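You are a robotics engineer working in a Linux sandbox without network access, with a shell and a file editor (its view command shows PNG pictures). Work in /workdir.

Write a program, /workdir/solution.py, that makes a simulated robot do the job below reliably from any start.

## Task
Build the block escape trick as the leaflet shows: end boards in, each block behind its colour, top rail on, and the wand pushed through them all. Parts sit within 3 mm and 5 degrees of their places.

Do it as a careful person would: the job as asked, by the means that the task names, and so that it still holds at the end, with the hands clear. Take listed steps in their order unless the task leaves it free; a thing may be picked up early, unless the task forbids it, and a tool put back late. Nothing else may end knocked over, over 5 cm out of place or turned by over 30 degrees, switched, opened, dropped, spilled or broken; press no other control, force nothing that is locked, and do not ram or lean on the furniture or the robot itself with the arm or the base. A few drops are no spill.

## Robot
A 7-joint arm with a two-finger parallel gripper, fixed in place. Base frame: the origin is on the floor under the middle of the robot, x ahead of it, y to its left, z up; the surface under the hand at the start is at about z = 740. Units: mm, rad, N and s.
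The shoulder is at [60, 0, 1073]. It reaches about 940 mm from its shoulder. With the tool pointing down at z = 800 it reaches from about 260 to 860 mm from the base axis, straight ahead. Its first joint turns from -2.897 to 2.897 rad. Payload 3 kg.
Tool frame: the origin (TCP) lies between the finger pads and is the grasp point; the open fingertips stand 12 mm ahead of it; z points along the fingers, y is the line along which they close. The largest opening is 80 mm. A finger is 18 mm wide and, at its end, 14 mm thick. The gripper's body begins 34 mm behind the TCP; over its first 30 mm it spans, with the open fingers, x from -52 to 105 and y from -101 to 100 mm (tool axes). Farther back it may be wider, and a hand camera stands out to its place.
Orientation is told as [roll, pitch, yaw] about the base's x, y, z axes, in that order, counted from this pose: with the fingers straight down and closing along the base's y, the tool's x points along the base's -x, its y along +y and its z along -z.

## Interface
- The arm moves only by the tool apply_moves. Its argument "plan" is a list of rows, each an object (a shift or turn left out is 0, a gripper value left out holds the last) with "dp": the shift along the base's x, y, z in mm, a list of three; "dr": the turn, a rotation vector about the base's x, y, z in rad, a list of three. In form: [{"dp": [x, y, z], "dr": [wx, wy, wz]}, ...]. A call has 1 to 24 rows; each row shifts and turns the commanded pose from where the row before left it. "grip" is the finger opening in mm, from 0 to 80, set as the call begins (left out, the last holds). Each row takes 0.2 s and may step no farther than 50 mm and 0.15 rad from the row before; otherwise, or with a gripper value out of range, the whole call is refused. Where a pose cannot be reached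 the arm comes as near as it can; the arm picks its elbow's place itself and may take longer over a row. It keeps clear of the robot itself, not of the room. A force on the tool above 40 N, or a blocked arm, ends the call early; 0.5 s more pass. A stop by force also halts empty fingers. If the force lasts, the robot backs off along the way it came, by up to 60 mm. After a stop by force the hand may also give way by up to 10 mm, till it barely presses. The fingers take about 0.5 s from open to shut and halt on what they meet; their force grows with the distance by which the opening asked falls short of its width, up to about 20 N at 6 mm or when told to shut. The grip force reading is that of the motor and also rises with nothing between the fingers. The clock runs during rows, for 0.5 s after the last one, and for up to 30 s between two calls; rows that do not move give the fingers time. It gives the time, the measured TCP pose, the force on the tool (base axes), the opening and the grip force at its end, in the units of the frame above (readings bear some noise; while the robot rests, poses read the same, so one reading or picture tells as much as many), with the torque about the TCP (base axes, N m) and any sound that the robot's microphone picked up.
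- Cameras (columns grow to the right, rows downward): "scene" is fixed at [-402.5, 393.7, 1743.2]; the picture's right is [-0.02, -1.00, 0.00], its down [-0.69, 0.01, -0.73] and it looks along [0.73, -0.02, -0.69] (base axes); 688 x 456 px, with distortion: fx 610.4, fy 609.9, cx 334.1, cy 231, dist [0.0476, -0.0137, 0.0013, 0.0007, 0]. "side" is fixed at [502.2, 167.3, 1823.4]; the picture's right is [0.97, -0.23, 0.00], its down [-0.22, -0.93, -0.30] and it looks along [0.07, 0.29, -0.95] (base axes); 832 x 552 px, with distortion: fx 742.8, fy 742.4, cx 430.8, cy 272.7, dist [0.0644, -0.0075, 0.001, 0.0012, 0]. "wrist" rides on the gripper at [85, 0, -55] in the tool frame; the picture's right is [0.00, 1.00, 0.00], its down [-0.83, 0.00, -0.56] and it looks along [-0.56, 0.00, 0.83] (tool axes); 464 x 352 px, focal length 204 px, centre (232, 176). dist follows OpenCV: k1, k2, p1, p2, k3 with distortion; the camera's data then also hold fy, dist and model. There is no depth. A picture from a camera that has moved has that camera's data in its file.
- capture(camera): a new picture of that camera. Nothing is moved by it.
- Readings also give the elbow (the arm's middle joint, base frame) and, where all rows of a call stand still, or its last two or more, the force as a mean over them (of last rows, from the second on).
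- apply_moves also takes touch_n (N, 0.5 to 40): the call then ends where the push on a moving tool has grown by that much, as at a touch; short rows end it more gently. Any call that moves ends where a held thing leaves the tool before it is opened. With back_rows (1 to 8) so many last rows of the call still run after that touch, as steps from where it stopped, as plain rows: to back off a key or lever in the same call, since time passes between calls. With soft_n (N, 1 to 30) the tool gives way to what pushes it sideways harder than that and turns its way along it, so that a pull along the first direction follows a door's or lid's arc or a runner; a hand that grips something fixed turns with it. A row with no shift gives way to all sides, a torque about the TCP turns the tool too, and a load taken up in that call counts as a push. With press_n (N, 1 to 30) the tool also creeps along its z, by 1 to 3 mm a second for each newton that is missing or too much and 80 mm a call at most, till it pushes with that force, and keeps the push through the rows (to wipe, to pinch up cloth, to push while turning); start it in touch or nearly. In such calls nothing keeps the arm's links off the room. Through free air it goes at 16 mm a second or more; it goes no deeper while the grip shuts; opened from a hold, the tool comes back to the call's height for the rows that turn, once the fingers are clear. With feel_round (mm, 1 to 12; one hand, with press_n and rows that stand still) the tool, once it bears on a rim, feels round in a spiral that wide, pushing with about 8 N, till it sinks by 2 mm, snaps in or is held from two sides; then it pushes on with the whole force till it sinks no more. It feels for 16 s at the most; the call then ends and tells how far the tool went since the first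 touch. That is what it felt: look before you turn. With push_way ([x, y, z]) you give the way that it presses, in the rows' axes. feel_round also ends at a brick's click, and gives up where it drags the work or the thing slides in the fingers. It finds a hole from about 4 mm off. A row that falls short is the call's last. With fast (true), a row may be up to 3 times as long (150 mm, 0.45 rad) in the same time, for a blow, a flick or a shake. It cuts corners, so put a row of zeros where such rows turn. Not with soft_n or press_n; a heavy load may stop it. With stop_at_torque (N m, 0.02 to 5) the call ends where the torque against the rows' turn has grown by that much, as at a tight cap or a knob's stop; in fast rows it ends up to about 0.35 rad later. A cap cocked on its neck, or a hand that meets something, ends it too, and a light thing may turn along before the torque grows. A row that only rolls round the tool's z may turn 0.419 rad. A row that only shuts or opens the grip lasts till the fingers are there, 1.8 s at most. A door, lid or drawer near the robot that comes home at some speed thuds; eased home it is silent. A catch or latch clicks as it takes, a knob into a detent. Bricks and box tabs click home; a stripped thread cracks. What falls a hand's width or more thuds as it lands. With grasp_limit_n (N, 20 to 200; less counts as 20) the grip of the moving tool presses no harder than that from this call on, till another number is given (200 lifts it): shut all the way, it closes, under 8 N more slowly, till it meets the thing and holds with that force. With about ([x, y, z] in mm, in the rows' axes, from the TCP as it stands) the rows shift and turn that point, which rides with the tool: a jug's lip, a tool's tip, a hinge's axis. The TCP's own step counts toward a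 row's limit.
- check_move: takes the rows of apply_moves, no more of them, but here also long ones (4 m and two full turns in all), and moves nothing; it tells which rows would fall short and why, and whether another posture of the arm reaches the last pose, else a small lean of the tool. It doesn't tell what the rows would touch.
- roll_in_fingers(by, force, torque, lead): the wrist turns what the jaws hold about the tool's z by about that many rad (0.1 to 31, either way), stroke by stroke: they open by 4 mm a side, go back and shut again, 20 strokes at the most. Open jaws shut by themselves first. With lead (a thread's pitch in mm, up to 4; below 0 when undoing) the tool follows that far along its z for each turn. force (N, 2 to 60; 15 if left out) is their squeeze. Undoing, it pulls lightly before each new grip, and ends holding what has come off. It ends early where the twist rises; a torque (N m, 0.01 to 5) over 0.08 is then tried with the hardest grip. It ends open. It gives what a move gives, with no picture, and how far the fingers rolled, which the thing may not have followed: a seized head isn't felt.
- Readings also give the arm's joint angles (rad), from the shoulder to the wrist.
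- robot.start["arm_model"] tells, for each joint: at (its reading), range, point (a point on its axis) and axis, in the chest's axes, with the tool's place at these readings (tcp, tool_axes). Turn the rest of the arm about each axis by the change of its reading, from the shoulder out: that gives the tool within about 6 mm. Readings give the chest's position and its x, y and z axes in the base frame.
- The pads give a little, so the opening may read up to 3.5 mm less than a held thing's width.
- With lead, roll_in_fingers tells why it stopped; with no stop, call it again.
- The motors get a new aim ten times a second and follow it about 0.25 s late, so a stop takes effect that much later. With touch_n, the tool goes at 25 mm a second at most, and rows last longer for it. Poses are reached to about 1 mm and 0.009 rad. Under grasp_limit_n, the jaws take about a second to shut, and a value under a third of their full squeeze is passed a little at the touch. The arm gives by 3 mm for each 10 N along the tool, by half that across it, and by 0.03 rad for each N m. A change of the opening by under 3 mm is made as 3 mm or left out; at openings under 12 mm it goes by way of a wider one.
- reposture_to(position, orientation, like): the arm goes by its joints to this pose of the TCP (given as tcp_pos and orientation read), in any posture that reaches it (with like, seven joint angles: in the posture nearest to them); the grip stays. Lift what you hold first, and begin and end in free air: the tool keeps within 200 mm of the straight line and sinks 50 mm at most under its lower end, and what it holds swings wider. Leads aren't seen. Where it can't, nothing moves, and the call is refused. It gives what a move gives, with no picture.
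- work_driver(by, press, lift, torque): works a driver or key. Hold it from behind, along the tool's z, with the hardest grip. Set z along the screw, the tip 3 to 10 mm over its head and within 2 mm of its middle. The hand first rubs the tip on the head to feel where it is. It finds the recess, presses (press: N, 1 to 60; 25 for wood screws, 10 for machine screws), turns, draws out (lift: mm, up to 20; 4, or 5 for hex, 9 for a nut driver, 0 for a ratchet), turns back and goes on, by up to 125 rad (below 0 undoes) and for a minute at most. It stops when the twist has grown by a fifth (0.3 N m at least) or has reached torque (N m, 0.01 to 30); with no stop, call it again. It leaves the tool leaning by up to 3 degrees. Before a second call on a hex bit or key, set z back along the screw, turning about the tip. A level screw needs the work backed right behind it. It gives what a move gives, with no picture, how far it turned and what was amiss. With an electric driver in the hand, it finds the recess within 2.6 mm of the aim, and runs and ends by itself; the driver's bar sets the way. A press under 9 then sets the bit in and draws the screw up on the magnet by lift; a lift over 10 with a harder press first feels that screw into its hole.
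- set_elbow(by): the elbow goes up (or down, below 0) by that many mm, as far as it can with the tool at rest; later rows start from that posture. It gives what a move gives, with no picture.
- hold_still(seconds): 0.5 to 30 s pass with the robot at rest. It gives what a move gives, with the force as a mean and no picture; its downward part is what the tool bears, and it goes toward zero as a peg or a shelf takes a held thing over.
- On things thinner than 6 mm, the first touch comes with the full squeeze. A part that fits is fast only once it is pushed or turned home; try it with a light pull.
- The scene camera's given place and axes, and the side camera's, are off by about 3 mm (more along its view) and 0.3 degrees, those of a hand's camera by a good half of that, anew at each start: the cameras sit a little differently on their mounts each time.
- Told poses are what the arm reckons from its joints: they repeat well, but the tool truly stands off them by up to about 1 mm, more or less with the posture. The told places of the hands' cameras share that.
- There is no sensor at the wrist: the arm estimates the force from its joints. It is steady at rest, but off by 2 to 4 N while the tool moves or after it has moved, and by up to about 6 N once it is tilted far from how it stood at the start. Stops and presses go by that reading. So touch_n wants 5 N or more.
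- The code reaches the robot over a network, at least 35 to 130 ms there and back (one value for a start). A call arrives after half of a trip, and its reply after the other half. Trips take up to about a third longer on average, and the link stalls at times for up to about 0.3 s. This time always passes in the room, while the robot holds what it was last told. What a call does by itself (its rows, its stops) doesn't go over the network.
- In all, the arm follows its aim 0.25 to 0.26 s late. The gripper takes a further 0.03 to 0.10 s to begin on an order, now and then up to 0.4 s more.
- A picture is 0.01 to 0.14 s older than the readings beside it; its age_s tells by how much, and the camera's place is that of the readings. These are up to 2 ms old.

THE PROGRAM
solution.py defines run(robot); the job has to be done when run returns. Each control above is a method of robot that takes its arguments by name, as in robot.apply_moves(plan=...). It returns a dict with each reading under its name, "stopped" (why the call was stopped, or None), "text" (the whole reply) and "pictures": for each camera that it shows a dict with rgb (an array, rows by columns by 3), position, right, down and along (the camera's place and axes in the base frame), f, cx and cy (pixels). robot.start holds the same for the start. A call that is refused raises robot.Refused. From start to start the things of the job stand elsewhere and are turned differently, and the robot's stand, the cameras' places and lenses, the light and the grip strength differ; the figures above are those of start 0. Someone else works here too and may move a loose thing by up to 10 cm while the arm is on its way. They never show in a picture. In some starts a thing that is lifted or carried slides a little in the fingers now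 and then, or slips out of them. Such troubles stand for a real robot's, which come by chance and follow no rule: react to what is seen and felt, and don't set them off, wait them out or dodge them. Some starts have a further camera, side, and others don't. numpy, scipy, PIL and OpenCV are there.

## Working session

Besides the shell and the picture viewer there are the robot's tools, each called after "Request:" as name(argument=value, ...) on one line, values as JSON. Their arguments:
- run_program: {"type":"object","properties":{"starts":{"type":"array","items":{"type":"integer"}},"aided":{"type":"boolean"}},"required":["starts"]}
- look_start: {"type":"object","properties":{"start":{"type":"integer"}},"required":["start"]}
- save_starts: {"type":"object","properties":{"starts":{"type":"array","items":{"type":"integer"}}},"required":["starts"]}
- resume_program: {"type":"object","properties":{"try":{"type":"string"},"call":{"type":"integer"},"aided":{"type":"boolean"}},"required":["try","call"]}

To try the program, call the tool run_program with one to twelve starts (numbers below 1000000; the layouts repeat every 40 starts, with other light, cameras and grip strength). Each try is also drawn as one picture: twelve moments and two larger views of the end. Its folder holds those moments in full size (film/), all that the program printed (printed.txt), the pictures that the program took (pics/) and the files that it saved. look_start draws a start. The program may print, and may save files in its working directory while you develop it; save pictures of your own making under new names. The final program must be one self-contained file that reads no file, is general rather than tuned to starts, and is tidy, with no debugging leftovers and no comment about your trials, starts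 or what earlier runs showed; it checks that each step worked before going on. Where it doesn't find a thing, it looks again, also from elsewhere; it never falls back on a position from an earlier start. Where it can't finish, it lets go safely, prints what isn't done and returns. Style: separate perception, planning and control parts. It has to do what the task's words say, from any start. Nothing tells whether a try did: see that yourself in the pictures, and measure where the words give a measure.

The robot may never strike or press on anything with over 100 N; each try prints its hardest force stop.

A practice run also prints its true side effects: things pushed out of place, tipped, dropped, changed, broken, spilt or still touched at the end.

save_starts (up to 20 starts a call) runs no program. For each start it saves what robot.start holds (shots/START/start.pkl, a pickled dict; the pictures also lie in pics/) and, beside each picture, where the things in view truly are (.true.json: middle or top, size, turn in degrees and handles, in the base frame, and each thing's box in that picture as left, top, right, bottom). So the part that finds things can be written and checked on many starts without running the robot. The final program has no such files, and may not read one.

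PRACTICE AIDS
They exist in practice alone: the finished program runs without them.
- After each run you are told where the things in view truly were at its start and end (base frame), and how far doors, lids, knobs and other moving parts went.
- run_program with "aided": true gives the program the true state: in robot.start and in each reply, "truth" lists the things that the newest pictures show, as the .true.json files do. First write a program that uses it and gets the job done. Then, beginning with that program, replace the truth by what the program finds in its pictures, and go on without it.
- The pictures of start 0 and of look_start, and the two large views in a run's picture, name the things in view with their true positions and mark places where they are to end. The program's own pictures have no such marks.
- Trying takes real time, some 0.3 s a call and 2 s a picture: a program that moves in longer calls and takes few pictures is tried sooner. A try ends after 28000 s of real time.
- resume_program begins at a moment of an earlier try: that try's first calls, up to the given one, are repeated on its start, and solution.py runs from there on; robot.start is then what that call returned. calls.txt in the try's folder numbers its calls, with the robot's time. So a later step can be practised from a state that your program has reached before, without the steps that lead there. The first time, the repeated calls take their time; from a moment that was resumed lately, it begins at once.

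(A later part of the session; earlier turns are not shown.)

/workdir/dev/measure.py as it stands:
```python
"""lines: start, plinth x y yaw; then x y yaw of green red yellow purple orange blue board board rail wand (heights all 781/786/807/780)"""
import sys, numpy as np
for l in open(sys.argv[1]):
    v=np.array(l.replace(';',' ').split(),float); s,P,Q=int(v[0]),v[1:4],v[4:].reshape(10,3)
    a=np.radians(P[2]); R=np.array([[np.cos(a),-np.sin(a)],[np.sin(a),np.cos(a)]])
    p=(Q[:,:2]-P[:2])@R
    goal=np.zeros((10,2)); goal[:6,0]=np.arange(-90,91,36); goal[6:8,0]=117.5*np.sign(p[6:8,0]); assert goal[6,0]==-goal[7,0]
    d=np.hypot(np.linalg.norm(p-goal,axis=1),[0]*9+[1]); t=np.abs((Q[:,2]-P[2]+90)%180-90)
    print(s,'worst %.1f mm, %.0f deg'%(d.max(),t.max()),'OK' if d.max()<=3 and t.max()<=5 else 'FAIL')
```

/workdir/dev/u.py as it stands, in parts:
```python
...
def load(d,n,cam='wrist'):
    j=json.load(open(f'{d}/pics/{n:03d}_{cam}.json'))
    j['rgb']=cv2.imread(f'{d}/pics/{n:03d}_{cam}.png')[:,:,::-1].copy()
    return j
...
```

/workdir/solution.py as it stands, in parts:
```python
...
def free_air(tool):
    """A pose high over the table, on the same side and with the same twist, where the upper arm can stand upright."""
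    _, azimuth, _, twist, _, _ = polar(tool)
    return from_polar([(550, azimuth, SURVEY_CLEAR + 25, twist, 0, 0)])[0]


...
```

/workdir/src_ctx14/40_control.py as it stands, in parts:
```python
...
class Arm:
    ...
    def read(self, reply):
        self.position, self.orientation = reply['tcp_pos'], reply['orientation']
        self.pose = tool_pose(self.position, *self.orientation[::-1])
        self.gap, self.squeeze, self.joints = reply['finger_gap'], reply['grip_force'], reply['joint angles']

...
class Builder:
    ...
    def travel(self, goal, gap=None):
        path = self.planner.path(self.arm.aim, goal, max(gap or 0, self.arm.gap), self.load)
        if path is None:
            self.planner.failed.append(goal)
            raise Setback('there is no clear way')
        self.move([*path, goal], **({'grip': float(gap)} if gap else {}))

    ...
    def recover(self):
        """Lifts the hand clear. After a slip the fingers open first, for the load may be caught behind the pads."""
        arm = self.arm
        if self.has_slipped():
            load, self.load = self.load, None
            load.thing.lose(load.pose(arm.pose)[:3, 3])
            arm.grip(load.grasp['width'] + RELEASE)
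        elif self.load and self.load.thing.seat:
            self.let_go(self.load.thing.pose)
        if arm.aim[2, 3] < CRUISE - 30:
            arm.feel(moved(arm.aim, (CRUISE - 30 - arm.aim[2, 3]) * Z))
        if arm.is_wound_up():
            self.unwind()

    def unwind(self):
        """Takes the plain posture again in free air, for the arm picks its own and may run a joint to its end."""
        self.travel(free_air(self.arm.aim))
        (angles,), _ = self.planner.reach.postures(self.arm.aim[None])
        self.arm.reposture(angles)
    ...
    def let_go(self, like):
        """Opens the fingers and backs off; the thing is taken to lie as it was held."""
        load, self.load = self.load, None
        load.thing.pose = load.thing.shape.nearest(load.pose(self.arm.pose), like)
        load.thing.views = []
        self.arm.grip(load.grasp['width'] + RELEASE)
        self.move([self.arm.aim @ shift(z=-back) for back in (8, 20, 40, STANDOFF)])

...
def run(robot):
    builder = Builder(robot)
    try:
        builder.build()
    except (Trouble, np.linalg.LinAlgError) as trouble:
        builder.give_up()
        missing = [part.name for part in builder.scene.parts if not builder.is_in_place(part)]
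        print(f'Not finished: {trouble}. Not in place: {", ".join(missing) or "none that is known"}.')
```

```bash
cd /workdir && python3 - <<'P'
f='src/40_control.py'
s=open(f).read()
a='''                self.let_go(self.load.thing.pose)
            self.recover()


def run(robot):'''
b='''                self.let_go(self.load.thing.pose)
            self.recover()

    def withdraw(self):
        """Takes the hand well clear of the work, where there is a way."""
        with contextlib.suppress(Setback):
            self.travel(free_air(self.arm.aim))


def run(robot):'''
assert s.count(a)==1
s=s.replace(a,b)
a='''Not in place: {", ".join(missing) or "none that is known"}.')'''
assert s.count(a)==1
s=s.rstrip('\n')+'\n    builder.withdraw()\n'
open(f,'w').write(s)
P
./build.sh && tail -22 solution.py && grep -n "def obstacles" -A12 solution.py && awk 'length>120' solution.py | wc -l && cp solution.py solution_run056.py
```

```text
            self.persist(lambda: self.load and self.put_back(), tries=2)
        with contextlib.suppress(Setback):
            if self.load:
                self.arm.feel(moved(self.arm.aim, (TABLE + 12 - self.arm.aim[2, 3]) * Z))
                self.let_go(self.load.thing.pose)
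            self.recover()

    def withdraw(self):
        """Takes the hand well clear of the work, where there is a way."""
        with contextlib.suppress(Setback):
            self.travel(free_air(self.arm.aim))


def run(robot):
    builder = Builder(robot)
    try:
        builder.build()
    except (Trouble, np.linalg.LinAlgError) as trouble:
        builder.give_up()
        missing = [part.name for part in builder.scene.parts if not builder.is_in_place(part)]
        print(f'Not finished: {trouble}. Not in place: {", ".join(missing) or "none that is known"}.')
    builder.withdraw()
1413:    def obstacles(self, *without):
1414-        """The room and the things in it; those that are only roughly known are taken as larger."""
1415-        rough = (self.scene.basket, self.scene.leaflet)
1416-        bulky = sum((t.shape.solids.at(t.pose).grown(5) for t in rough if t.pose is not None), ROOM)
1417-        return bulky + self.scene.solids(*rough, *without)
1418-
1419-    def failures(self, poses):
1420-        """How often the hand has failed to get to each of these poses."""
1421-        return sum((np.abs((poses - pose) * (60, 60, 60, 1)).max((-1, -2)) < 8 for pose in self.failed),
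1422-                   np.zeros(poses.shape[:-2]))
1423-
1424-    def strain(self, stops, widths, wider, obstacles):
1425-        """How awkward each row of tool poses is, for each extra opening of the fingers; infinite if it cannot be."""
0
```

Request:
run_program(starts=[1176,1177,1178,1179,1180,1181,1182,1183,1184,1185])

```text
start 1176: the program ran to its end; ended at 354 s after 201 calls; force stops 0; side effects: none; picture: runs/056_start1176/film.png
truly, at the start (base frame, mm): weighted plinth middle [565.0, 107.0, 755.0], turned 156.0 degrees; green block middle [609.0, 347.0, 762.0], turned -93.0 degrees; red block middle [562.0, 265.0, 762.0], turned -64.0 degrees; yellow block middle [606.0, 413.0, 762.0], turned -172.0 degrees; purple block middle [542.0, 411.0, 762.0], turned -88.0 degrees; orange block middle [612.0, 282.0, 762.0], turned 2.0 degrees; blue block middle [545.0, 345.0, 762.0], turned 2.0 degrees; end board middle [674.0, 390.0, 774.0], turned -88.0 degrees; end board middle [677.0, 310.0, 774.0], turned -88.0 degrees; top rail middle [739.0, -208.0, 762.0], turned -91.0 degrees; black wand middle [689.0, -208.0, 762.0], turned -91.0 degrees; block tray middle [611.0, 348.0, 746.0], turned -88.0 degrees
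truly, at the end (base frame, mm): weighted plinth middle [565.0, 107.0, 755.0], turned 156.0 degrees; green block middle [648.0, 70.0, 781.0], turned 156.0 degrees; red block middle [615.0, 85.0, 781.0], turned -24.0 degrees; yellow block middle [582.0, 100.0, 781.0], turned 156.0 degrees; purple block middle [549.0, 114.0, 781.0], turned 156.0 degrees; orange block middle [516.0, 129.0, 781.0], turned -24.0 degrees; blue block middle [483.0, 144.0, 781.0], turned -24.0 degrees; end board middle [458.0, 155.0, 786.0], turned -24.0 degrees; end board middle [673.0, 59.0, 786.0], turned -24.0 degrees; top rail middle [566.0, 107.0, 807.0], turned -24.0 degrees; black wand middle [565.0, 107.0, 780.0], turned -24.0 degrees; block escape leaflet middle [895.0, 130.0, 873.0], turned -90.0 degrees; wand tray middle [717.0, -208.0, 751.0], turned -91.0 degrees

start 1177: the program ran to its end; ended at 369 s after 223 calls; force stops 0; side effects: none; picture: runs/056_start1177/film.png
truly, at the start (base frame, mm): weighted plinth middle [608.0, 73.0, 755.0], turned -9.0 degrees; green block middle [630.0, 358.0, 762.0], turned -109.0 degrees; red block middle [553.0, 309.0, 762.0], turned -98.0 degrees; yellow block middle [646.0, 422.0, 762.0], turned 172.0 degrees; purple block middle [584.0, 437.0, 762.0], turned -104.0 degrees; orange block middle [615.0, 293.0, 762.0], turned -14.0 degrees; blue block middle [569.0, 353.0, 762.0], turned 81.0 degrees; end board middle [705.0, 381.0, 774.0], turned -104.0 degrees; end board middle [686.0, 303.0, 774.0], turned -104.0 degrees; top rail middle [787.0, -262.0, 762.0], turned -88.0 degrees; black wand middle [737.0, -264.0, 762.0], turned -88.0 degrees; block tray middle [632.0, 357.0, 746.0], turned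 -104.0 degrees
truly, at the end (base frame, mm): weighted plinth middle [608.0, 73.0, 755.0], turned -9.0 degrees; green block middle [519.0, 87.0, 781.0], turned 171.0 degrees; red block middle [555.0, 82.0, 781.0], turned 171.0 degrees; yellow block middle [590.0, 76.0, 781.0], turned 171.0 degrees; purple block middle [625.0, 70.0, 781.0], turned 171.0 degrees; orange block middle [661.0, 64.0, 781.0], turned -9.0 degrees; blue block middle [697.0, 58.0, 781.0], turned -9.0 degrees; end board middle [492.0, 92.0, 786.0], turned 171.0 degrees; end board middle [724.0, 54.0, 786.0], turned 170.0 degrees; top rail middle [608.0, 73.0, 807.0], turned -10.0 degrees; black wand middle [608.0, 73.0, 780.0], turned -9.0 degrees; block escape leaflet middle [883.0, 174.0, 873.0], turned -91.0 degrees

start 1178: the program ran to its end; ended at 454 s after 257 calls; force stops 0; side effects: none; picture: runs/056_start1178/film.png
truly, at the start (base frame, mm): weighted plinth middle [526.0, 4.0, 755.0], turned -101.0 degrees; green block middle [619.0, 350.0, 762.0], turned -88.0 degrees; red block middle [560.0, 291.0, 762.0], turned 52.0 degrees; yellow block middle [610.0, 427.0, 762.0], turned -88.0 degrees; purple block middle [547.0, 408.0, 762.0], turned -83.0 degrees; orange block middle [627.0, 284.0, 762.0], turned 7.0 degrees; blue block middle [555.0, 342.0, 762.0], turned 7.0 degrees; end board middle [680.0, 398.0, 774.0], turned -83.0 degrees; end board middle [690.0, 319.0, 774.0], turned -83.0 degrees; top rail middle [742.0, -190.0, 762.0], turned -90.0 degrees; black wand middle [692.0, -190.0, 762.0], turned -90.0 degrees; block tray middle [621.0, 350.0, 746.0], turned -83.0 degrees
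truly, at the end (base frame, mm): weighted plinth middle [525.0, 3.0, 755.0], turned -101.0 degrees; green block middle [542.0, 92.0, 781.0], turned -101.0 degrees; red block middle [536.0, 57.0, 781.0], turned 79.0 degrees; yellow block middle [529.0, 21.0, 781.0], turned -101.0 degrees; purple block middle [522.0, -14.0, 781.0], turned -101.0 degrees; orange block middle [515.0, -49.0, 781.0], turned -101.0 degrees; blue block middle [509.0, -85.0, 781.0], turned -101.0 degrees; end board middle [503.0, -112.0, 786.0], turned -101.0 degrees; end board middle [547.0, 119.0, 786.0], turned -100.0 degrees; top rail middle [525.0, 4.0, 807.0], turned -101.0 degrees; black wand middle [525.0, 4.0, 780.0], turned -101.0 degrees; block tray middle [621.0, 350.0, 746.0], turned -83.0 degrees; block escape leaflet middle [895.0, 130.0, 873.0], turned -90.0 degrees

start 1179: the program ran to its end; ended at 383 s after 229 calls; force stops 0; side effects: none; picture: runs/056_start1179/film.png
truly, at the start (base frame, mm): weighted plinth middle [376.0, 480.0, 755.0], turned 19.0 degrees; green block middle [265.0, 712.0, 762.0], turned -53.0 degrees; red block middle [261.0, 620.0, 762.0], turned -42.0 degrees; yellow block middle [221.0, 761.0, 762.0], turned -132.0 degrees; purple block middle [173.0, 718.0, 762.0], turned -48.0 degrees; orange block middle [303.0, 675.0, 762.0], turned 122.0 degrees; blue block middle [217.0, 669.0, 762.0], turned 42.0 degrees; end board middle [288.0, 786.0, 774.0], turned -48.0 degrees; end board middle [342.0, 726.0, 774.0], turned -48.0 degrees; top rail middle [729.0, 385.0, 762.0], turned -48.0 degrees; black wand middle [691.0, 351.0, 762.0], turned -48.0 degrees; block tray middle [266.0, 713.0, 746.0], turned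 -48.0 degrees
truly, at the end (base frame, mm): weighted plinth middle [376.0, 481.0, 755.0], turned 19.0 degrees; green block middle [291.0, 452.0, 781.0], turned 19.0 degrees; red block middle [325.0, 464.0, 781.0], turned 19.0 degrees; yellow block middle [359.0, 475.0, 781.0], turned -161.0 degrees; purple block middle [393.0, 487.0, 781.0], turned -161.0 degrees; orange block middle [427.0, 499.0, 781.0], turned 19.0 degrees; blue block middle [461.0, 511.0, 781.0], turned 19.0 degrees; end board middle [487.0, 520.0, 786.0], turned 19.0 degrees; end board middle [265.0, 443.0, 786.0], turned 19.0 degrees; top rail middle [376.0, 481.0, 807.0], turned 19.0 degrees; black wand middle [375.0, 481.0, 780.0], turned 19.0 degrees

start 1180: the program ran to its end; ended at 344 s after 207 calls; force stops 0; side effects: none; picture: runs/056_start1180/film.png
truly, at the start (base frame, mm): weighted plinth middle [440.0, 465.0, 755.0], turned 15.0 degrees; green block middle [301.0, 698.0, 762.0], turned -50.0 degrees; red block middle [302.0, 607.0, 762.0], turned -39.0 degrees; yellow block middle [255.0, 745.0, 762.0], turned -129.0 degrees; purple block middle [209.0, 700.0, 762.0], turned -45.0 degrees; orange block middle [348.0, 652.0, 762.0], turned 45.0 degrees; blue block middle [256.0, 653.0, 762.0], turned 45.0 degrees; end board middle [321.0, 774.0, 774.0], turned -45.0 degrees; end board middle [377.0, 717.0, 774.0], turned -45.0 degrees; top rail middle [800.0, 390.0, 762.0], turned -45.0 degrees; black wand middle [765.0, 355.0, 762.0], turned -45.0 degrees
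truly, at the end (base frame, mm): weighted plinth middle [440.0, 465.0, 755.0], turned 15.0 degrees; green block middle [353.0, 442.0, 781.0], turned 15.0 degrees; red block middle [388.0, 452.0, 781.0], turned 15.0 degrees; yellow block middle [423.0, 461.0, 781.0], turned -165.0 degrees; purple block middle [457.0, 471.0, 781.0], turned 15.0 degrees; orange block middle [492.0, 480.0, 781.0], turned 15.0 degrees; blue block middle [527.0, 489.0, 781.0], turned 15.0 degrees; end board middle [327.0, 435.0, 786.0], turned 16.0 degrees; end board middle [553.0, 497.0, 786.0], turned -165.0 degrees; top rail middle [439.0, 466.0, 807.0], turned 15.0 degrees; black wand middle [439.0, 466.0, 780.0], turned 15.0 degrees

start 1181: the program ran to its end; ended at 347 s after 211 calls; force stops 0; side effects: none; picture: runs/056_start1181/film.png
truly, at the start (base frame, mm): weighted plinth middle [364.0, 485.0, 755.0], turned -45.0 degrees; green block middle [206.0, 727.0, 762.0], turned -55.0 degrees; red block middle [199.0, 635.0, 762.0], turned -44.0 degrees; yellow block middle [163.0, 778.0, 762.0], turned -134.0 degrees; purple block middle [114.0, 737.0, 762.0], turned -50.0 degrees; orange block middle [266.0, 677.0, 762.0], turned 49.0 degrees; blue block middle [157.0, 686.0, 762.0], turned 40.0 degrees; end board middle [231.0, 801.0, 774.0], turned -50.0 degrees; end board middle [283.0, 740.0, 774.0], turned -50.0 degrees; top rail middle [694.0, 426.0, 762.0], turned -45.0 degrees; black wand middle [659.0, 390.0, 762.0], turned -45.0 degrees; block tray middle [207.0, 728.0, 746.0], turned -50.0 degrees
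truly, at the end (base frame, mm): weighted plinth middle [364.0, 485.0, 755.0], turned -44.0 degrees; green block middle [300.0, 548.0, 781.0], turned -44.0 degrees; red block middle [326.0, 523.0, 781.0], turned -45.0 degrees; yellow block middle [351.0, 498.0, 781.0], turned 135.0 degrees; purple block middle [377.0, 472.0, 781.0], turned -44.0 degrees; orange block middle [403.0, 447.0, 781.0], turned -45.0 degrees; blue block middle [428.0, 422.0, 781.0], turned -44.0 degrees; end board middle [280.0, 568.0, 786.0], turned -44.0 degrees; end board middle [448.0, 403.0, 786.0], turned -44.0 degrees; top rail middle [364.0, 485.0, 807.0], turned -44.0 degrees; black wand middle [364.0, 484.0, 780.0], turned 135.0 degrees; block tray middle [207.0, 729.0, 746.0], turned -50.0 degrees

start 1182: the program ran to its end; ended at 465 s after 264 calls; force stops 0; side effects: none; picture: runs/056_start1182/film.png
truly, at the start (base frame, mm): weighted plinth middle [620.0, 297.0, 755.0], turned -36.0 degrees; green block middle [396.0, 638.0, 762.0], turned -54.0 degrees; red block middle [391.0, 546.0, 762.0], turned -43.0 degrees; yellow block middle [352.0, 687.0, 762.0], turned -133.0 degrees; purple block middle [311.0, 642.0, 762.0], turned 86.0 degrees; orange block middle [439.0, 588.0, 762.0], turned 41.0 degrees; blue block middle [348.0, 595.0, 762.0], turned 41.0 degrees; end board middle [419.0, 712.0, 774.0], turned -49.0 degrees; end board middle [472.0, 652.0, 774.0], turned -49.0 degrees; top rail middle [889.0, 292.0, 762.0], turned -48.0 degrees; black wand middle [852.0, 259.0, 762.0], turned -48.0 degrees
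truly, at the end (base frame, mm): weighted plinth middle [620.0, 298.0, 755.0], turned -36.0 degrees; green block middle [547.0, 350.0, 781.0], turned -36.0 degrees; red block middle [576.0, 329.0, 781.0], turned -36.0 degrees; yellow block middle [605.0, 308.0, 781.0], turned 144.0 degrees; purple block middle [635.0, 287.0, 781.0], turned -36.0 degrees; orange block middle [664.0, 266.0, 781.0], turned -36.0 degrees; blue block middle [693.0, 245.0, 781.0], turned -36.0 degrees; end board middle [525.0, 366.0, 786.0], turned -36.0 degrees; end board middle [715.0, 229.0, 786.0], turned -36.0 degrees; top rail middle [619.0, 297.0, 807.0], turned -36.0 degrees; black wand middle [620.0, 297.0, 780.0], turned -36.0 degrees

start 1183: the program ran to its end; ended at 390 s after 225 calls; force stops 0; side effects: none; picture: runs/056_start1183/film.png
truly, at the start (base frame, mm): weighted plinth middle [406.0, 429.0, 755.0], turned -130.0 degrees; green block middle [244.0, 702.0, 762.0], turned -44.0 degrees; red block middle [239.0, 601.0, 762.0], turned -42.0 degrees; yellow block middle [193.0, 744.0, 762.0], turned -123.0 degrees; purple block middle [152.0, 695.0, 762.0], turned -39.0 degrees; orange block middle [285.0, 671.0, 762.0], turned 163.0 degrees; blue block middle [203.0, 653.0, 762.0], turned 51.0 degrees; end board middle [255.0, 780.0, 774.0], turned -39.0 degrees; end board middle [317.0, 729.0, 774.0], turned -39.0 degrees; top rail middle [730.0, 390.0, 762.0], turned -45.0 degrees; black wand middle [694.0, 355.0, 762.0], turned -45.0 degrees; block tray middle [245.0, 704.0, 746.0], turned -39.0 degrees
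truly, at the end (base frame, mm): weighted plinth middle [405.0, 428.0, 755.0], turned -130.0 degrees; green block middle [463.0, 497.0, 781.0], turned -130.0 degrees; red block middle [440.0, 469.0, 781.0], turned -130.0 degrees; yellow block middle [417.0, 442.0, 781.0], turned -130.0 degrees; purple block middle [394.0, 415.0, 781.0], turned -130.0 degrees; orange block middle [371.0, 387.0, 781.0], turned -130.0 degrees; blue block middle [348.0, 359.0, 781.0], turned 50.0 degrees; end board middle [330.0, 338.0, 786.0], turned 50.0 degrees; end board middle [481.0, 519.0, 786.0], turned -130.0 degrees; top rail middle [405.0, 429.0, 807.0], turned 50.0 degrees; black wand middle [406.0, 428.0, 780.0], turned 50.0 degrees

start 1184: the program ran to its end; ended at 433 s after 243 calls; force stops 0; side effects: none; picture: runs/056_start1184/film.png
truly, at the start (base frame, mm): weighted plinth middle [544.0, 330.0, 755.0], turned -58.0 degrees; green block middle [315.0, 623.0, 762.0], turned -47.0 degrees; red block middle [341.0, 528.0, 762.0], turned -49.0 degrees; yellow block middle [266.0, 667.0, 762.0], turned -126.0 degrees; purple block middle [223.0, 619.0, 762.0], turned -42.0 degrees; orange block middle [364.0, 579.0, 762.0], turned 48.0 degrees; blue block middle [272.0, 575.0, 762.0], turned 48.0 degrees; end board middle [330.0, 699.0, 774.0], turned -42.0 degrees; end board middle [389.0, 646.0, 774.0], turned -42.0 degrees; top rail middle [800.0, 320.0, 762.0], turned -45.0 degrees; black wand middle [765.0, 284.0, 762.0], turned -45.0 degrees
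truly, at the end (base frame, mm): weighted plinth middle [544.0, 330.0, 755.0], turned -58.0 degrees; green block middle [497.0, 406.0, 781.0], turned -58.0 degrees; red block middle [515.0, 376.0, 781.0], turned -58.0 degrees; yellow block middle [534.0, 346.0, 781.0], turned 122.0 degrees; purple block middle [554.0, 315.0, 781.0], turned -57.0 degrees; orange block middle [573.0, 285.0, 781.0], turned -57.0 degrees; blue block middle [592.0, 255.0, 781.0], turned -57.0 degrees; end board middle [607.0, 232.0, 786.0], turned -58.0 degrees; end board middle [482.0, 430.0, 786.0], turned -58.0 degrees; top rail middle [544.0, 331.0, 807.0], turned -58.0 degrees; black wand middle [544.0, 331.0, 780.0], turned 122.0 degrees; block tray middle [316.0, 624.0, 746.0], turned -42.0 degrees; block escape leaflet middle [682.0, 654.0, 873.0], turned -45.0 degrees

start 1185: the program ran to its end; ended at 369 s after 208 calls; force stops 0; side effects: none; picture: runs/056_start1185/film.png
truly, at the start (base frame, mm): weighted plinth middle [544.0, -2.0, 755.0], turned 80.0 degrees; green block middle [627.0, 338.0, 762.0], turned -98.0 degrees; red block middle [560.0, 262.0, 762.0], turned -59.0 degrees; yellow block middle [630.0, 404.0, 762.0], turned -177.0 degrees; purple block middle [566.0, 407.0, 762.0], turned -93.0 degrees; orange block middle [624.0, 272.0, 762.0], turned -3.0 degrees; blue block middle [563.0, 341.0, 762.0], turned -3.0 degrees; end board middle [696.0, 375.0, 774.0], turned -93.0 degrees; end board middle [692.0, 295.0, 774.0], turned -93.0 degrees; top rail middle [745.0, -190.0, 762.0], turned -90.0 degrees; black wand middle [695.0, -190.0, 762.0], turned -90.0 degrees; block tray middle [629.0, 338.0, 746.0], turned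 -93.0 degrees; red t-shirt middle [644.0, 626.0, 790.0], its own corners (two of the hem, then the upper outer ends) [[601.0, 528.0, 746.0], [619.0, 560.0, 745.0], [684.0, 530.0, 774.0], [669.0, 530.0, 748.0]], the middle of its top edge [666.0, 684.0, 823.0], 12% lying open
truly, at the end (base frame, mm): weighted plinth middle [544.0, -1.0, 755.0], turned 80.0 degrees; green block middle [529.0, -90.0, 781.0], turned -100.0 degrees; red block middle [535.0, -54.0, 781.0], turned -100.0 degrees; yellow block middle [541.0, -19.0, 781.0], turned 81.0 degrees; purple block middle [547.0, 17.0, 781.0], turned -99.0 degrees; orange block middle [553.0, 52.0, 781.0], turned -100.0 degrees; blue block middle [559.0, 87.0, 781.0], turned -100.0 degrees; end board middle [564.0, 115.0, 786.0], turned -99.0 degrees; end board middle [525.0, -117.0, 786.0], turned -100.0 degrees; top rail middle [545.0, 0.0, 807.0], turned -99.0 degrees; black wand middle [544.0, -2.0, 780.0], turned 80.0 degrees; block tray middle [629.0, 338.0, 746.0], turned -93.0 degrees; block escape leaflet middle [896.0, 134.0, 873.0], turned -90.0 degrees
```

```bash
cd /workdir && cat > dev/end056.txt <<'E'
1176 565 107 156; 648 70 156; 615 85 -24; 582 100 156; 549 114 156; 516 129 -24; 483 144 -24; 458 155 -24; 673 59 -24; 566 107 -24; 565 107 -24
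1177 608 73 -9; 519 87 171; 555 82 171; 590 76 171; 625 70 171; 661 64 -9; 697 58 -9; 492 92 171; 724 54 170; 608 73 -10; 608 73 -9
1178 525 3 -101; 542 92 -101; 536 57 79; 529 21 -101; 522 -14 -101; 515 -49 -101; 509 -85 -101; 503 -112 -101; 547 119 -100; 525 4 -101; 525 4 -101
1179 376 481 19; 291 452 19; 325 464 19; 359 475 -161; 393 487 -161; 427 499 19; 461 511 19; 487 520 19; 265 443 19; 376 481 19; 375 481 19
1180 440 465 15; 353 442 15; 388 452 15; 423 461 -165; 457 471 15; 492 480 15; 527 489 15; 327 435 16; 553 497 -165; 439 466 15; 439 466 15
1181 364 485 -44; 300 548 -44; 326 523 -45; 351 498 135; 377 472 -44; 403 447 -45; 428 422 -44; 280 568 -44; 448 403 -44; 364 485 -44; 364 484 135
1182 620 298 -36; 547 350 -36; 576 329 -36; 605 308 144; 635 287 -36; 664 266 -36; 693 245 -36; 525 366 -36; 715 229 -36; 619 297 -36; 620 297 -36
1183 405 428 -130; 463 497 -130; 440 469 -130; 417 442 -130; 394 415 -130; 371 387 -130; 348 359 50; 330 338 50; 481 519 -130; 405 429 50; 406 428 50
1184 544 330 -58; 497 406 -58; 515 376 -58; 534 346 122; 554 315 -57; 573 285 -57; 592 255 -57; 607 232 -58; 482 430 -58; 544 331 -58; 544 331 122
1185 544 -1 80; 529 -90 -100; 535 -54 -100; 541 -19 81; 547 17 -99; 553 52 -100; 559 87 -100; 564 115 -99; 525 -117 -100; 545 0 -99; 544 -2 80
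E
python3 dev/measure.py dev/end056.txt; for d in runs/056_*; do echo "$d: $(cat $d/printed.txt | head -3)"; done
```

```text
1176 worst 1.0 mm, 0 deg OK
1177 worst 1.0 mm, 1 deg OK
1178 worst 1.4 mm, 1 deg OK
1179 worst 1.4 mm, 0 deg OK
1180 worst 1.7 mm, 1 deg OK
1181 worst 1.5 mm, 1 deg OK
1182 worst 1.4 mm, 0 deg OK
1183 worst 1.4 mm, 0 deg OK
1184 worst 1.8 mm, 1 deg OK
1185 worst 1.4 mm, 1 deg OK
runs/056_start1176: 
runs/056_start1177: 
runs/056_start1178: 
runs/056_start1179: 
runs/056_start1180: 
runs/056_start1181: 
runs/056_start1182: 
runs/056_start1183: 
runs/056_start1184: 
runs/056_start1185: 
```

View /workdir/runs/056_start1182/film.png

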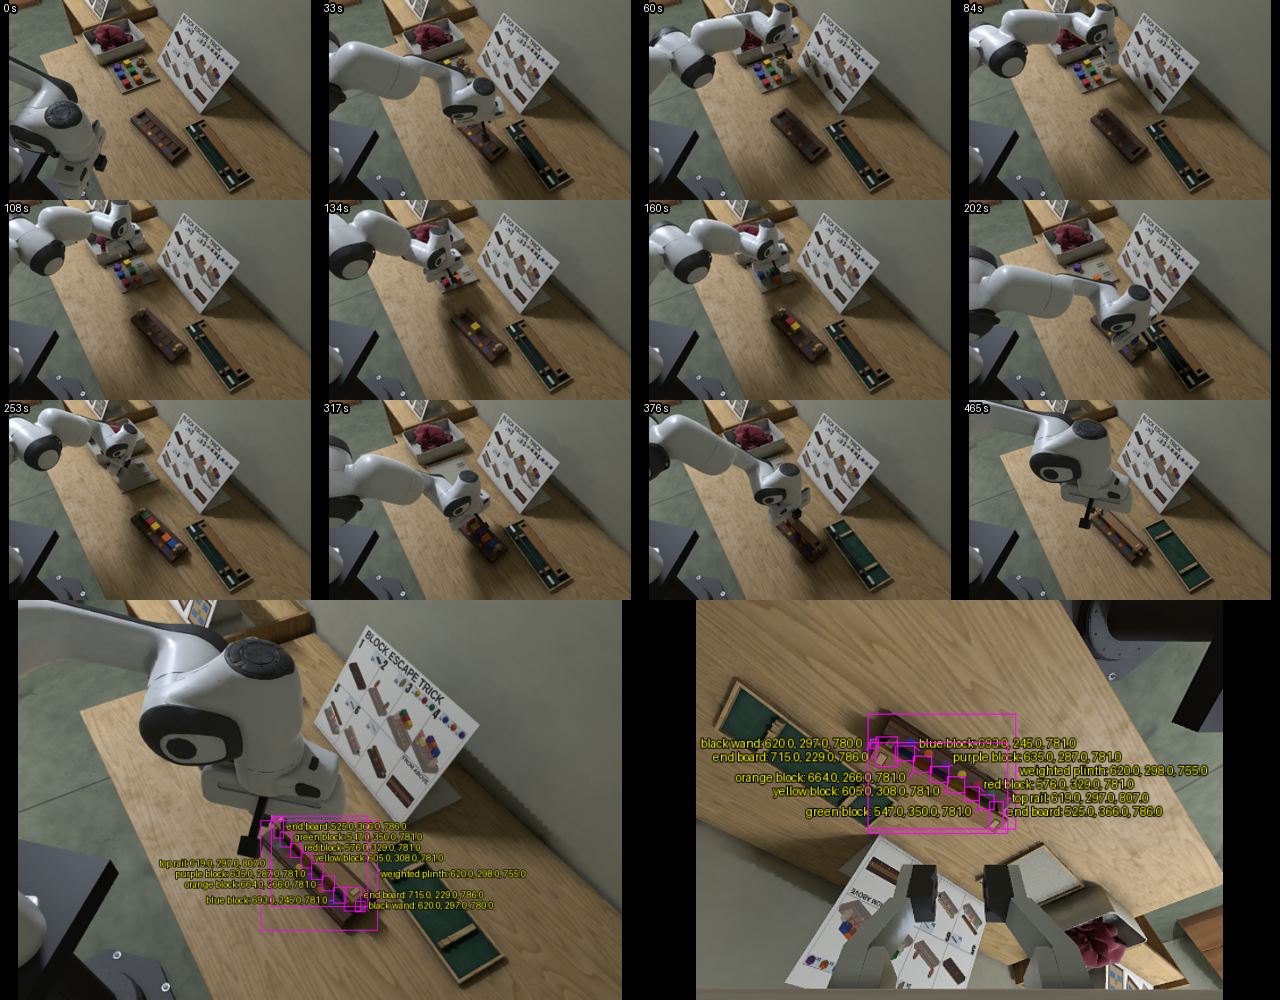

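```bash
cd /workdir && cat dev/raw.py; for s in 1178 1182 1184 1176; do python3 - $s <<'P'
import sys, json, glob
s=sys.argv[1]
fs=sorted(glob.glob(f'runs/056_start{s}/pics/*_wrist.json'))
caps=[l.split() for l in open(f'runs/056_start{s}/calls.txt') if 'capture' in l]
print(s,len(fs),len(caps))
if s=='1176': print(open(fs[5]).read()[:600])
P
done
```

```text
"""raw.py rundir first last [cols] : sheet of the wrist pictures (by their order) with the camera's place"""
import sys, glob, json, cv2, numpy as np
d=sys.argv[1]; fs=sorted(glob.glob(d+'/pics/*_wrist.png')); a,b=int(sys.argv[2]),int(sys.argv[3]); cols=int(sys.argv[4]) if len(sys.argv)>4 else 4
k=float(sys.argv[5]) if len(sys.argv)>5 else 0.75
ims=[]
for i,f in list(enumerate(fs))[a:b]:
    im=cv2.resize(cv2.imread(f),None,fx=k,fy=k,interpolation=cv2.INTER_AREA); j=json.load(open(f[:-4]+'.json'))
    cv2.putText(im,'%d %s'%(i,np.round(j['position']).astype(int).tolist()),(3,14),0,0.45,(255,255,255),1,cv2.LINE_AA); ims.append(im)
while len(ims)%cols: ims.append(ims[0]*0)
cv2.imwrite('v/m.png',np.vstack([np.hstack(ims[i:i+cols]) for i in range(0,len(ims),cols)])); print(len(fs))
1178 59 58
1182 61 60
1184 60 59
1176 48 47
{"position": [662.6, 124.0, 892.3], "right": [0.2039, -0.979, 0.0001], "down": [-0.7008, -0.1459, 0.6983], "along": [-0.6836, -0.1423, -0.7158], "f": 204.5, "cx": 232.0, "cy": 176.0, "age_s": 0.029}
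```

```bash
cd /workdir && python3 dev/raw.py runs/056_start1182 11 59 8 0.45 && cp v/m.png v/m1182.png && python3 dev/raw.py runs/056_start1178 11 59 8 0.45 && cp v/m.png v/m1178.png && python3 dev/raw.py runs/056_start1184 11 59 8 0.45 && cp v/m.png v/m1184.png
```

```text
61
59
60
```

View /workdir/v/m1182.png

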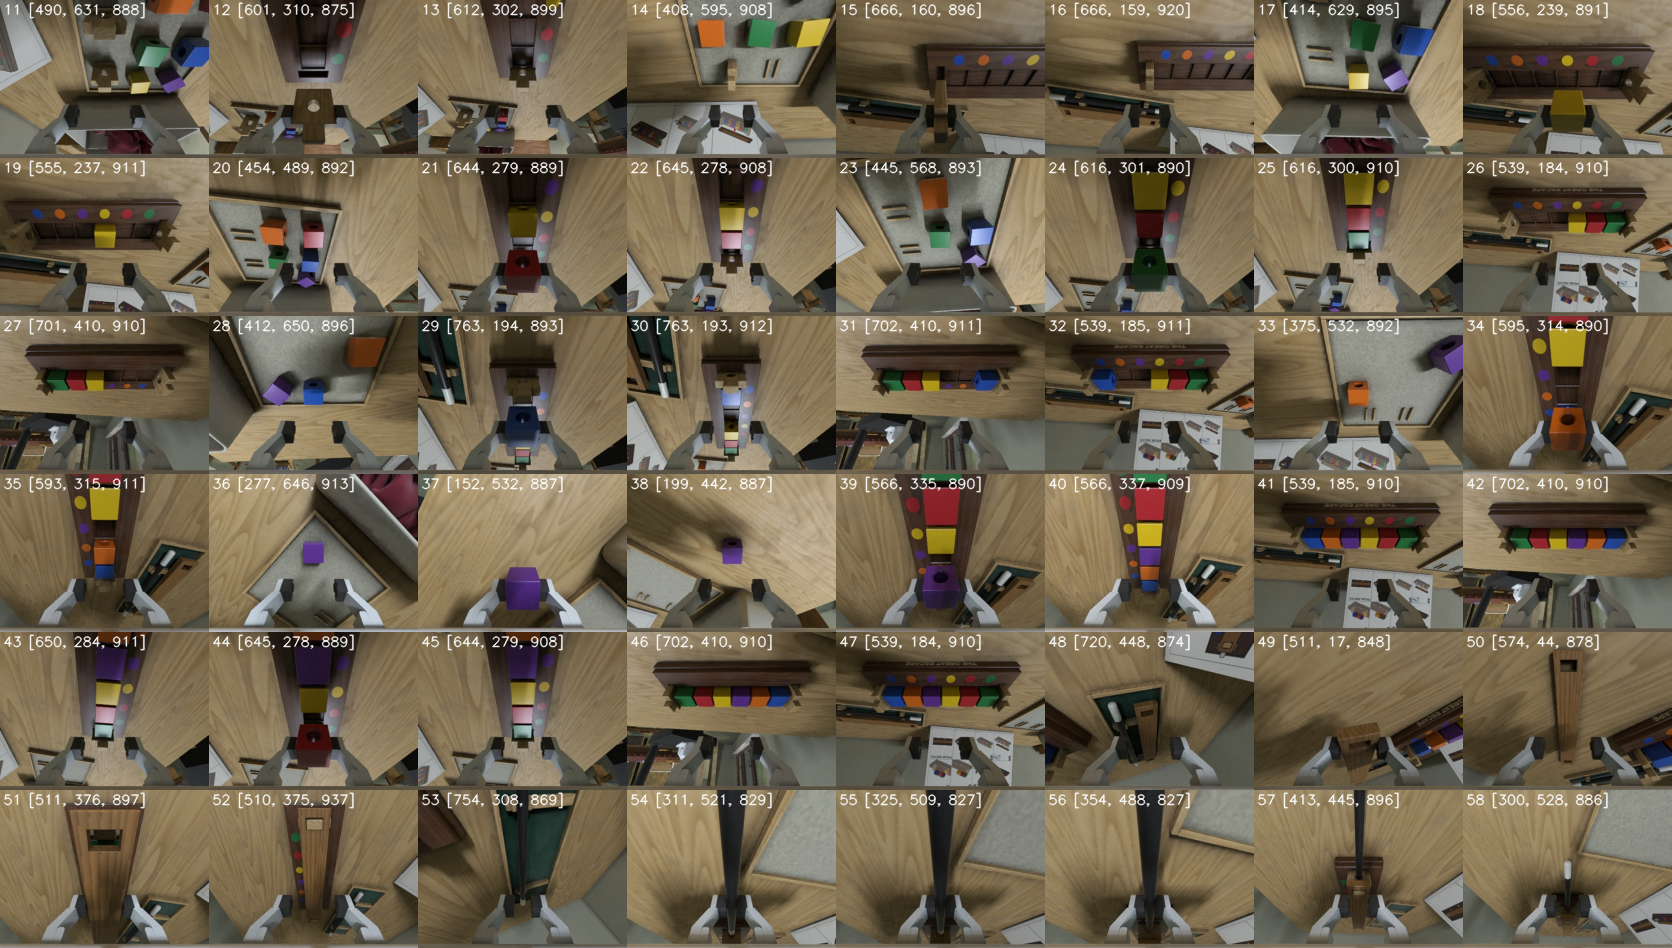

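View /workdir/v/m1178.png

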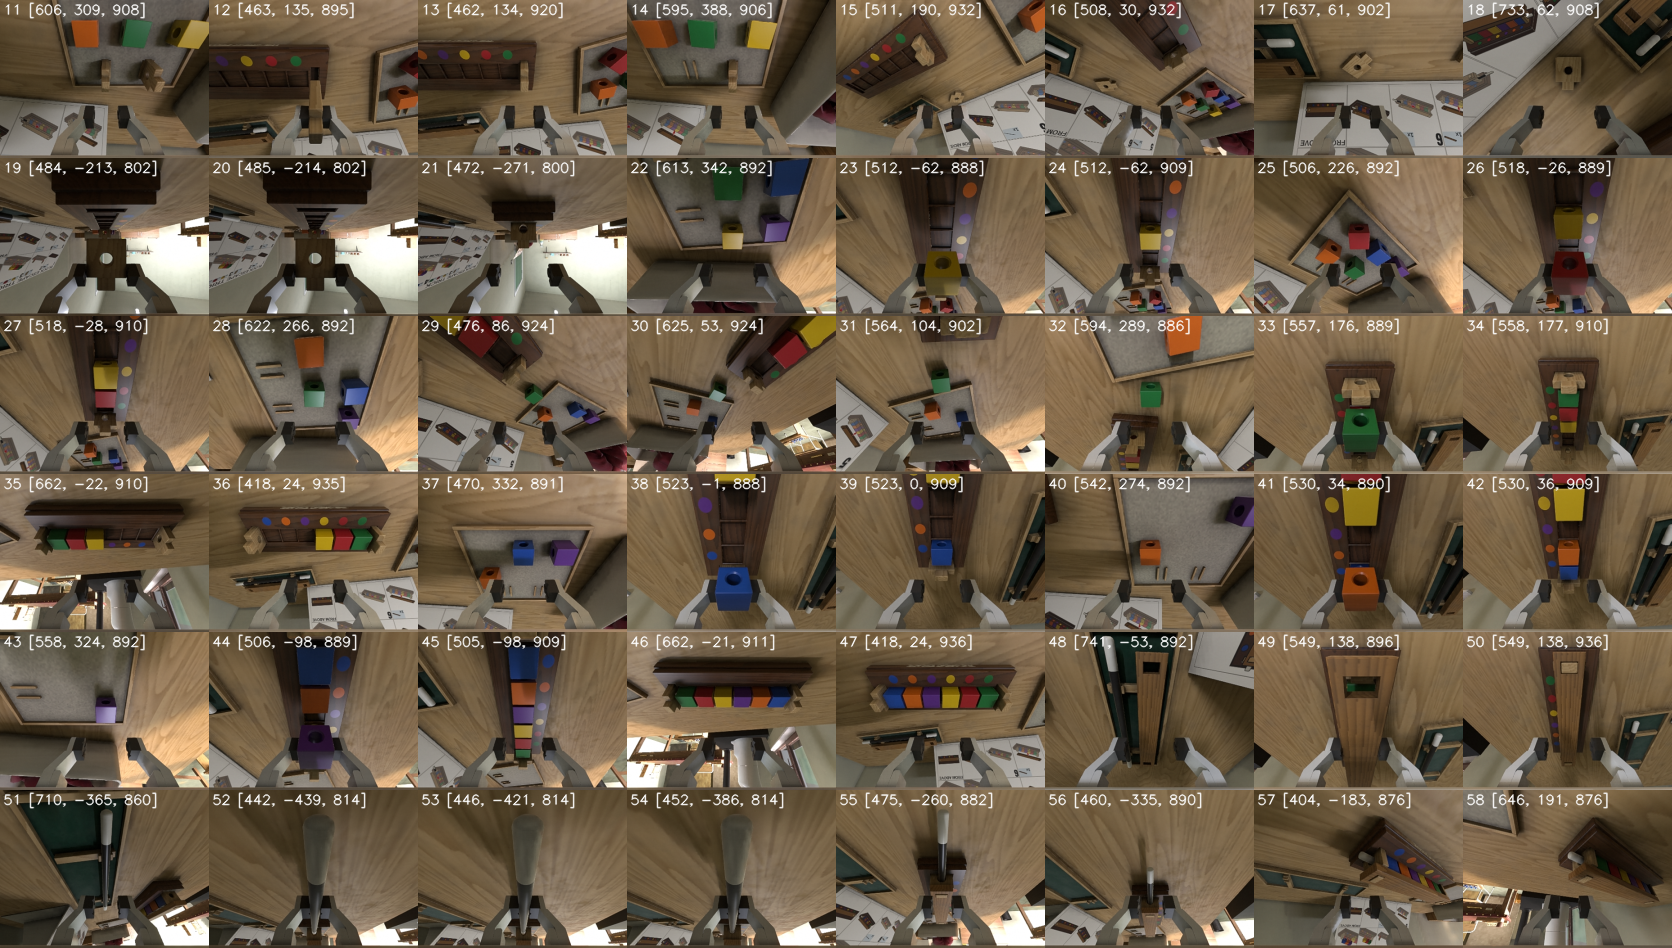

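View /workdir/v/m1184.png

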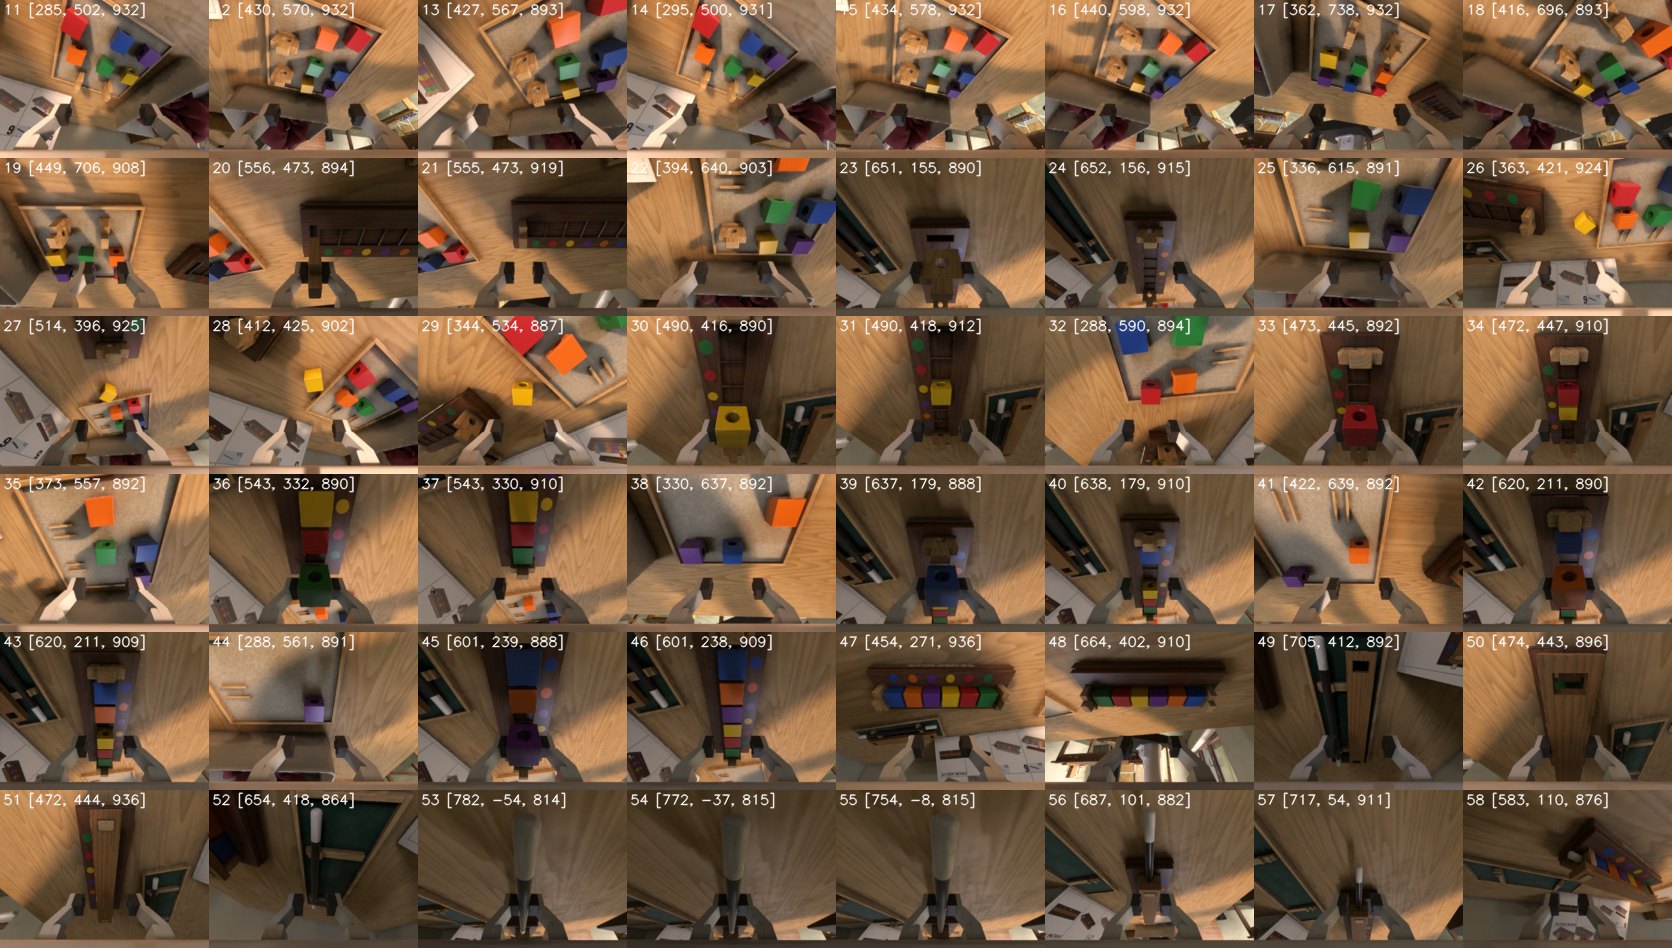

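```bash
cd /workdir && for d in runs/056_*; do echo "$d $(grep -c capture $d/calls.txt) captures, $(wc -l < $d/calls.txt) calls"; done; python3 - <<'P'
import glob, json, numpy as np
# one line per try: height of the camera at each look (search looks stand higher than grasp/insert looks)
for s in (1176,1177,1179,1180,1181,1183,1185):
    fs=sorted(glob.glob(f'/workdir/runs/056_start{s}/pics/*_wrist.json'))
    print(s,' '.join(str(int(json.load(open(f))['position'][2])) for f in fs[9:]))
P
```

```text
runs/056_start1176 47 captures, 201 calls
runs/056_start1177 51 captures, 223 calls
runs/056_start1178 58 captures, 257 calls
runs/056_start1179 52 captures, 229 calls
runs/056_start1180 47 captures, 207 calls
runs/056_start1181 47 captures, 211 calls
runs/056_start1182 60 captures, 264 calls
runs/056_start1183 49 captures, 225 calls
runs/056_start1184 59 captures, 243 calls
runs/056_start1185 47 captures, 208 calls
1176 927 927 906 894 917 907 894 917 891 887 909 894 894 915 891 888 909 891 888 909 891 888 909 892 888 909 909 910 892 895 936 874 824 824 824 892 892 894 875
1177 926 927 906 893 919 904 891 916 892 889 910 891 888 909 892 888 908 935 909 892 889 908 891 890 911 891 889 909 935 909 891 894 935 874 825 828 827 896 889 899 910 895 907
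1179 927 927 890 878 901 907 894 918 891 924 923 907 893 889 907 891 889 911 892 888 910 892 888 906 928 892 889 908 892 888 911 909 909 891 894 932 873 817 816 816 882 893 895 875
1180 927 927 868 858 879 907 894 919 892 887 908 891 888 907 892 888 907 891 888 908 892 889 913 891 888 910 909 909 890 895 935 876 827 820 820 887 893 896 876
1181 927 927 919 907 931 906 893 918 892 889 906 894 891 911 892 889 907 891 888 910 891 889 910 890 888 907 908 908 890 892 932 863 818 807 807 873 912 876 876
1183 926 926 907 893 917 917 905 929 891 887 909 892 889 910 891 888 910 892 889 910 892 888 910 892 888 909 909 936 892 896 937 871 818 820 820 888 903 920 910 876 876
1185 928 928 908 894 919 907 893 917 891 888 910 891 891 912 892 888 909 891 888 909 891 888 910 894 892 912 909 935 891 895 935 864 817 811 811 878 890 875 876
```

```bash
cd /workdir && python3 - <<'P'
import glob, json, cv2, numpy as np
rows=[]
for s,idx in ((1179,[17,18,19,20,21,22,32,33]),(1179,[34,35,36,46,47,48,49,50]),(1177,[25,26,27,46,47,48,49,50]),(1183,[14,15,16,44,45,46,47,48]),(1181,[11,12,13,14,15,16,17,18])):
    fs=sorted(glob.glob(f'runs/056_start{s}/pics/*_wrist.png')); r=[]
    for i in idx:
        im=cv2.resize(cv2.imread(fs[i]),None,fx=.45,fy=.45,interpolation=cv2.INTER_AREA)
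        cv2.putText(im,f'{s} #{i}',(3,14),0,0.45,(255,255,255),1,cv2.LINE_AA); r.append(im)
    rows.append(np.hstack(r))
cv2.imwrite('v/m.png',np.vstack(rows))
P
```

```text
(no output)
```

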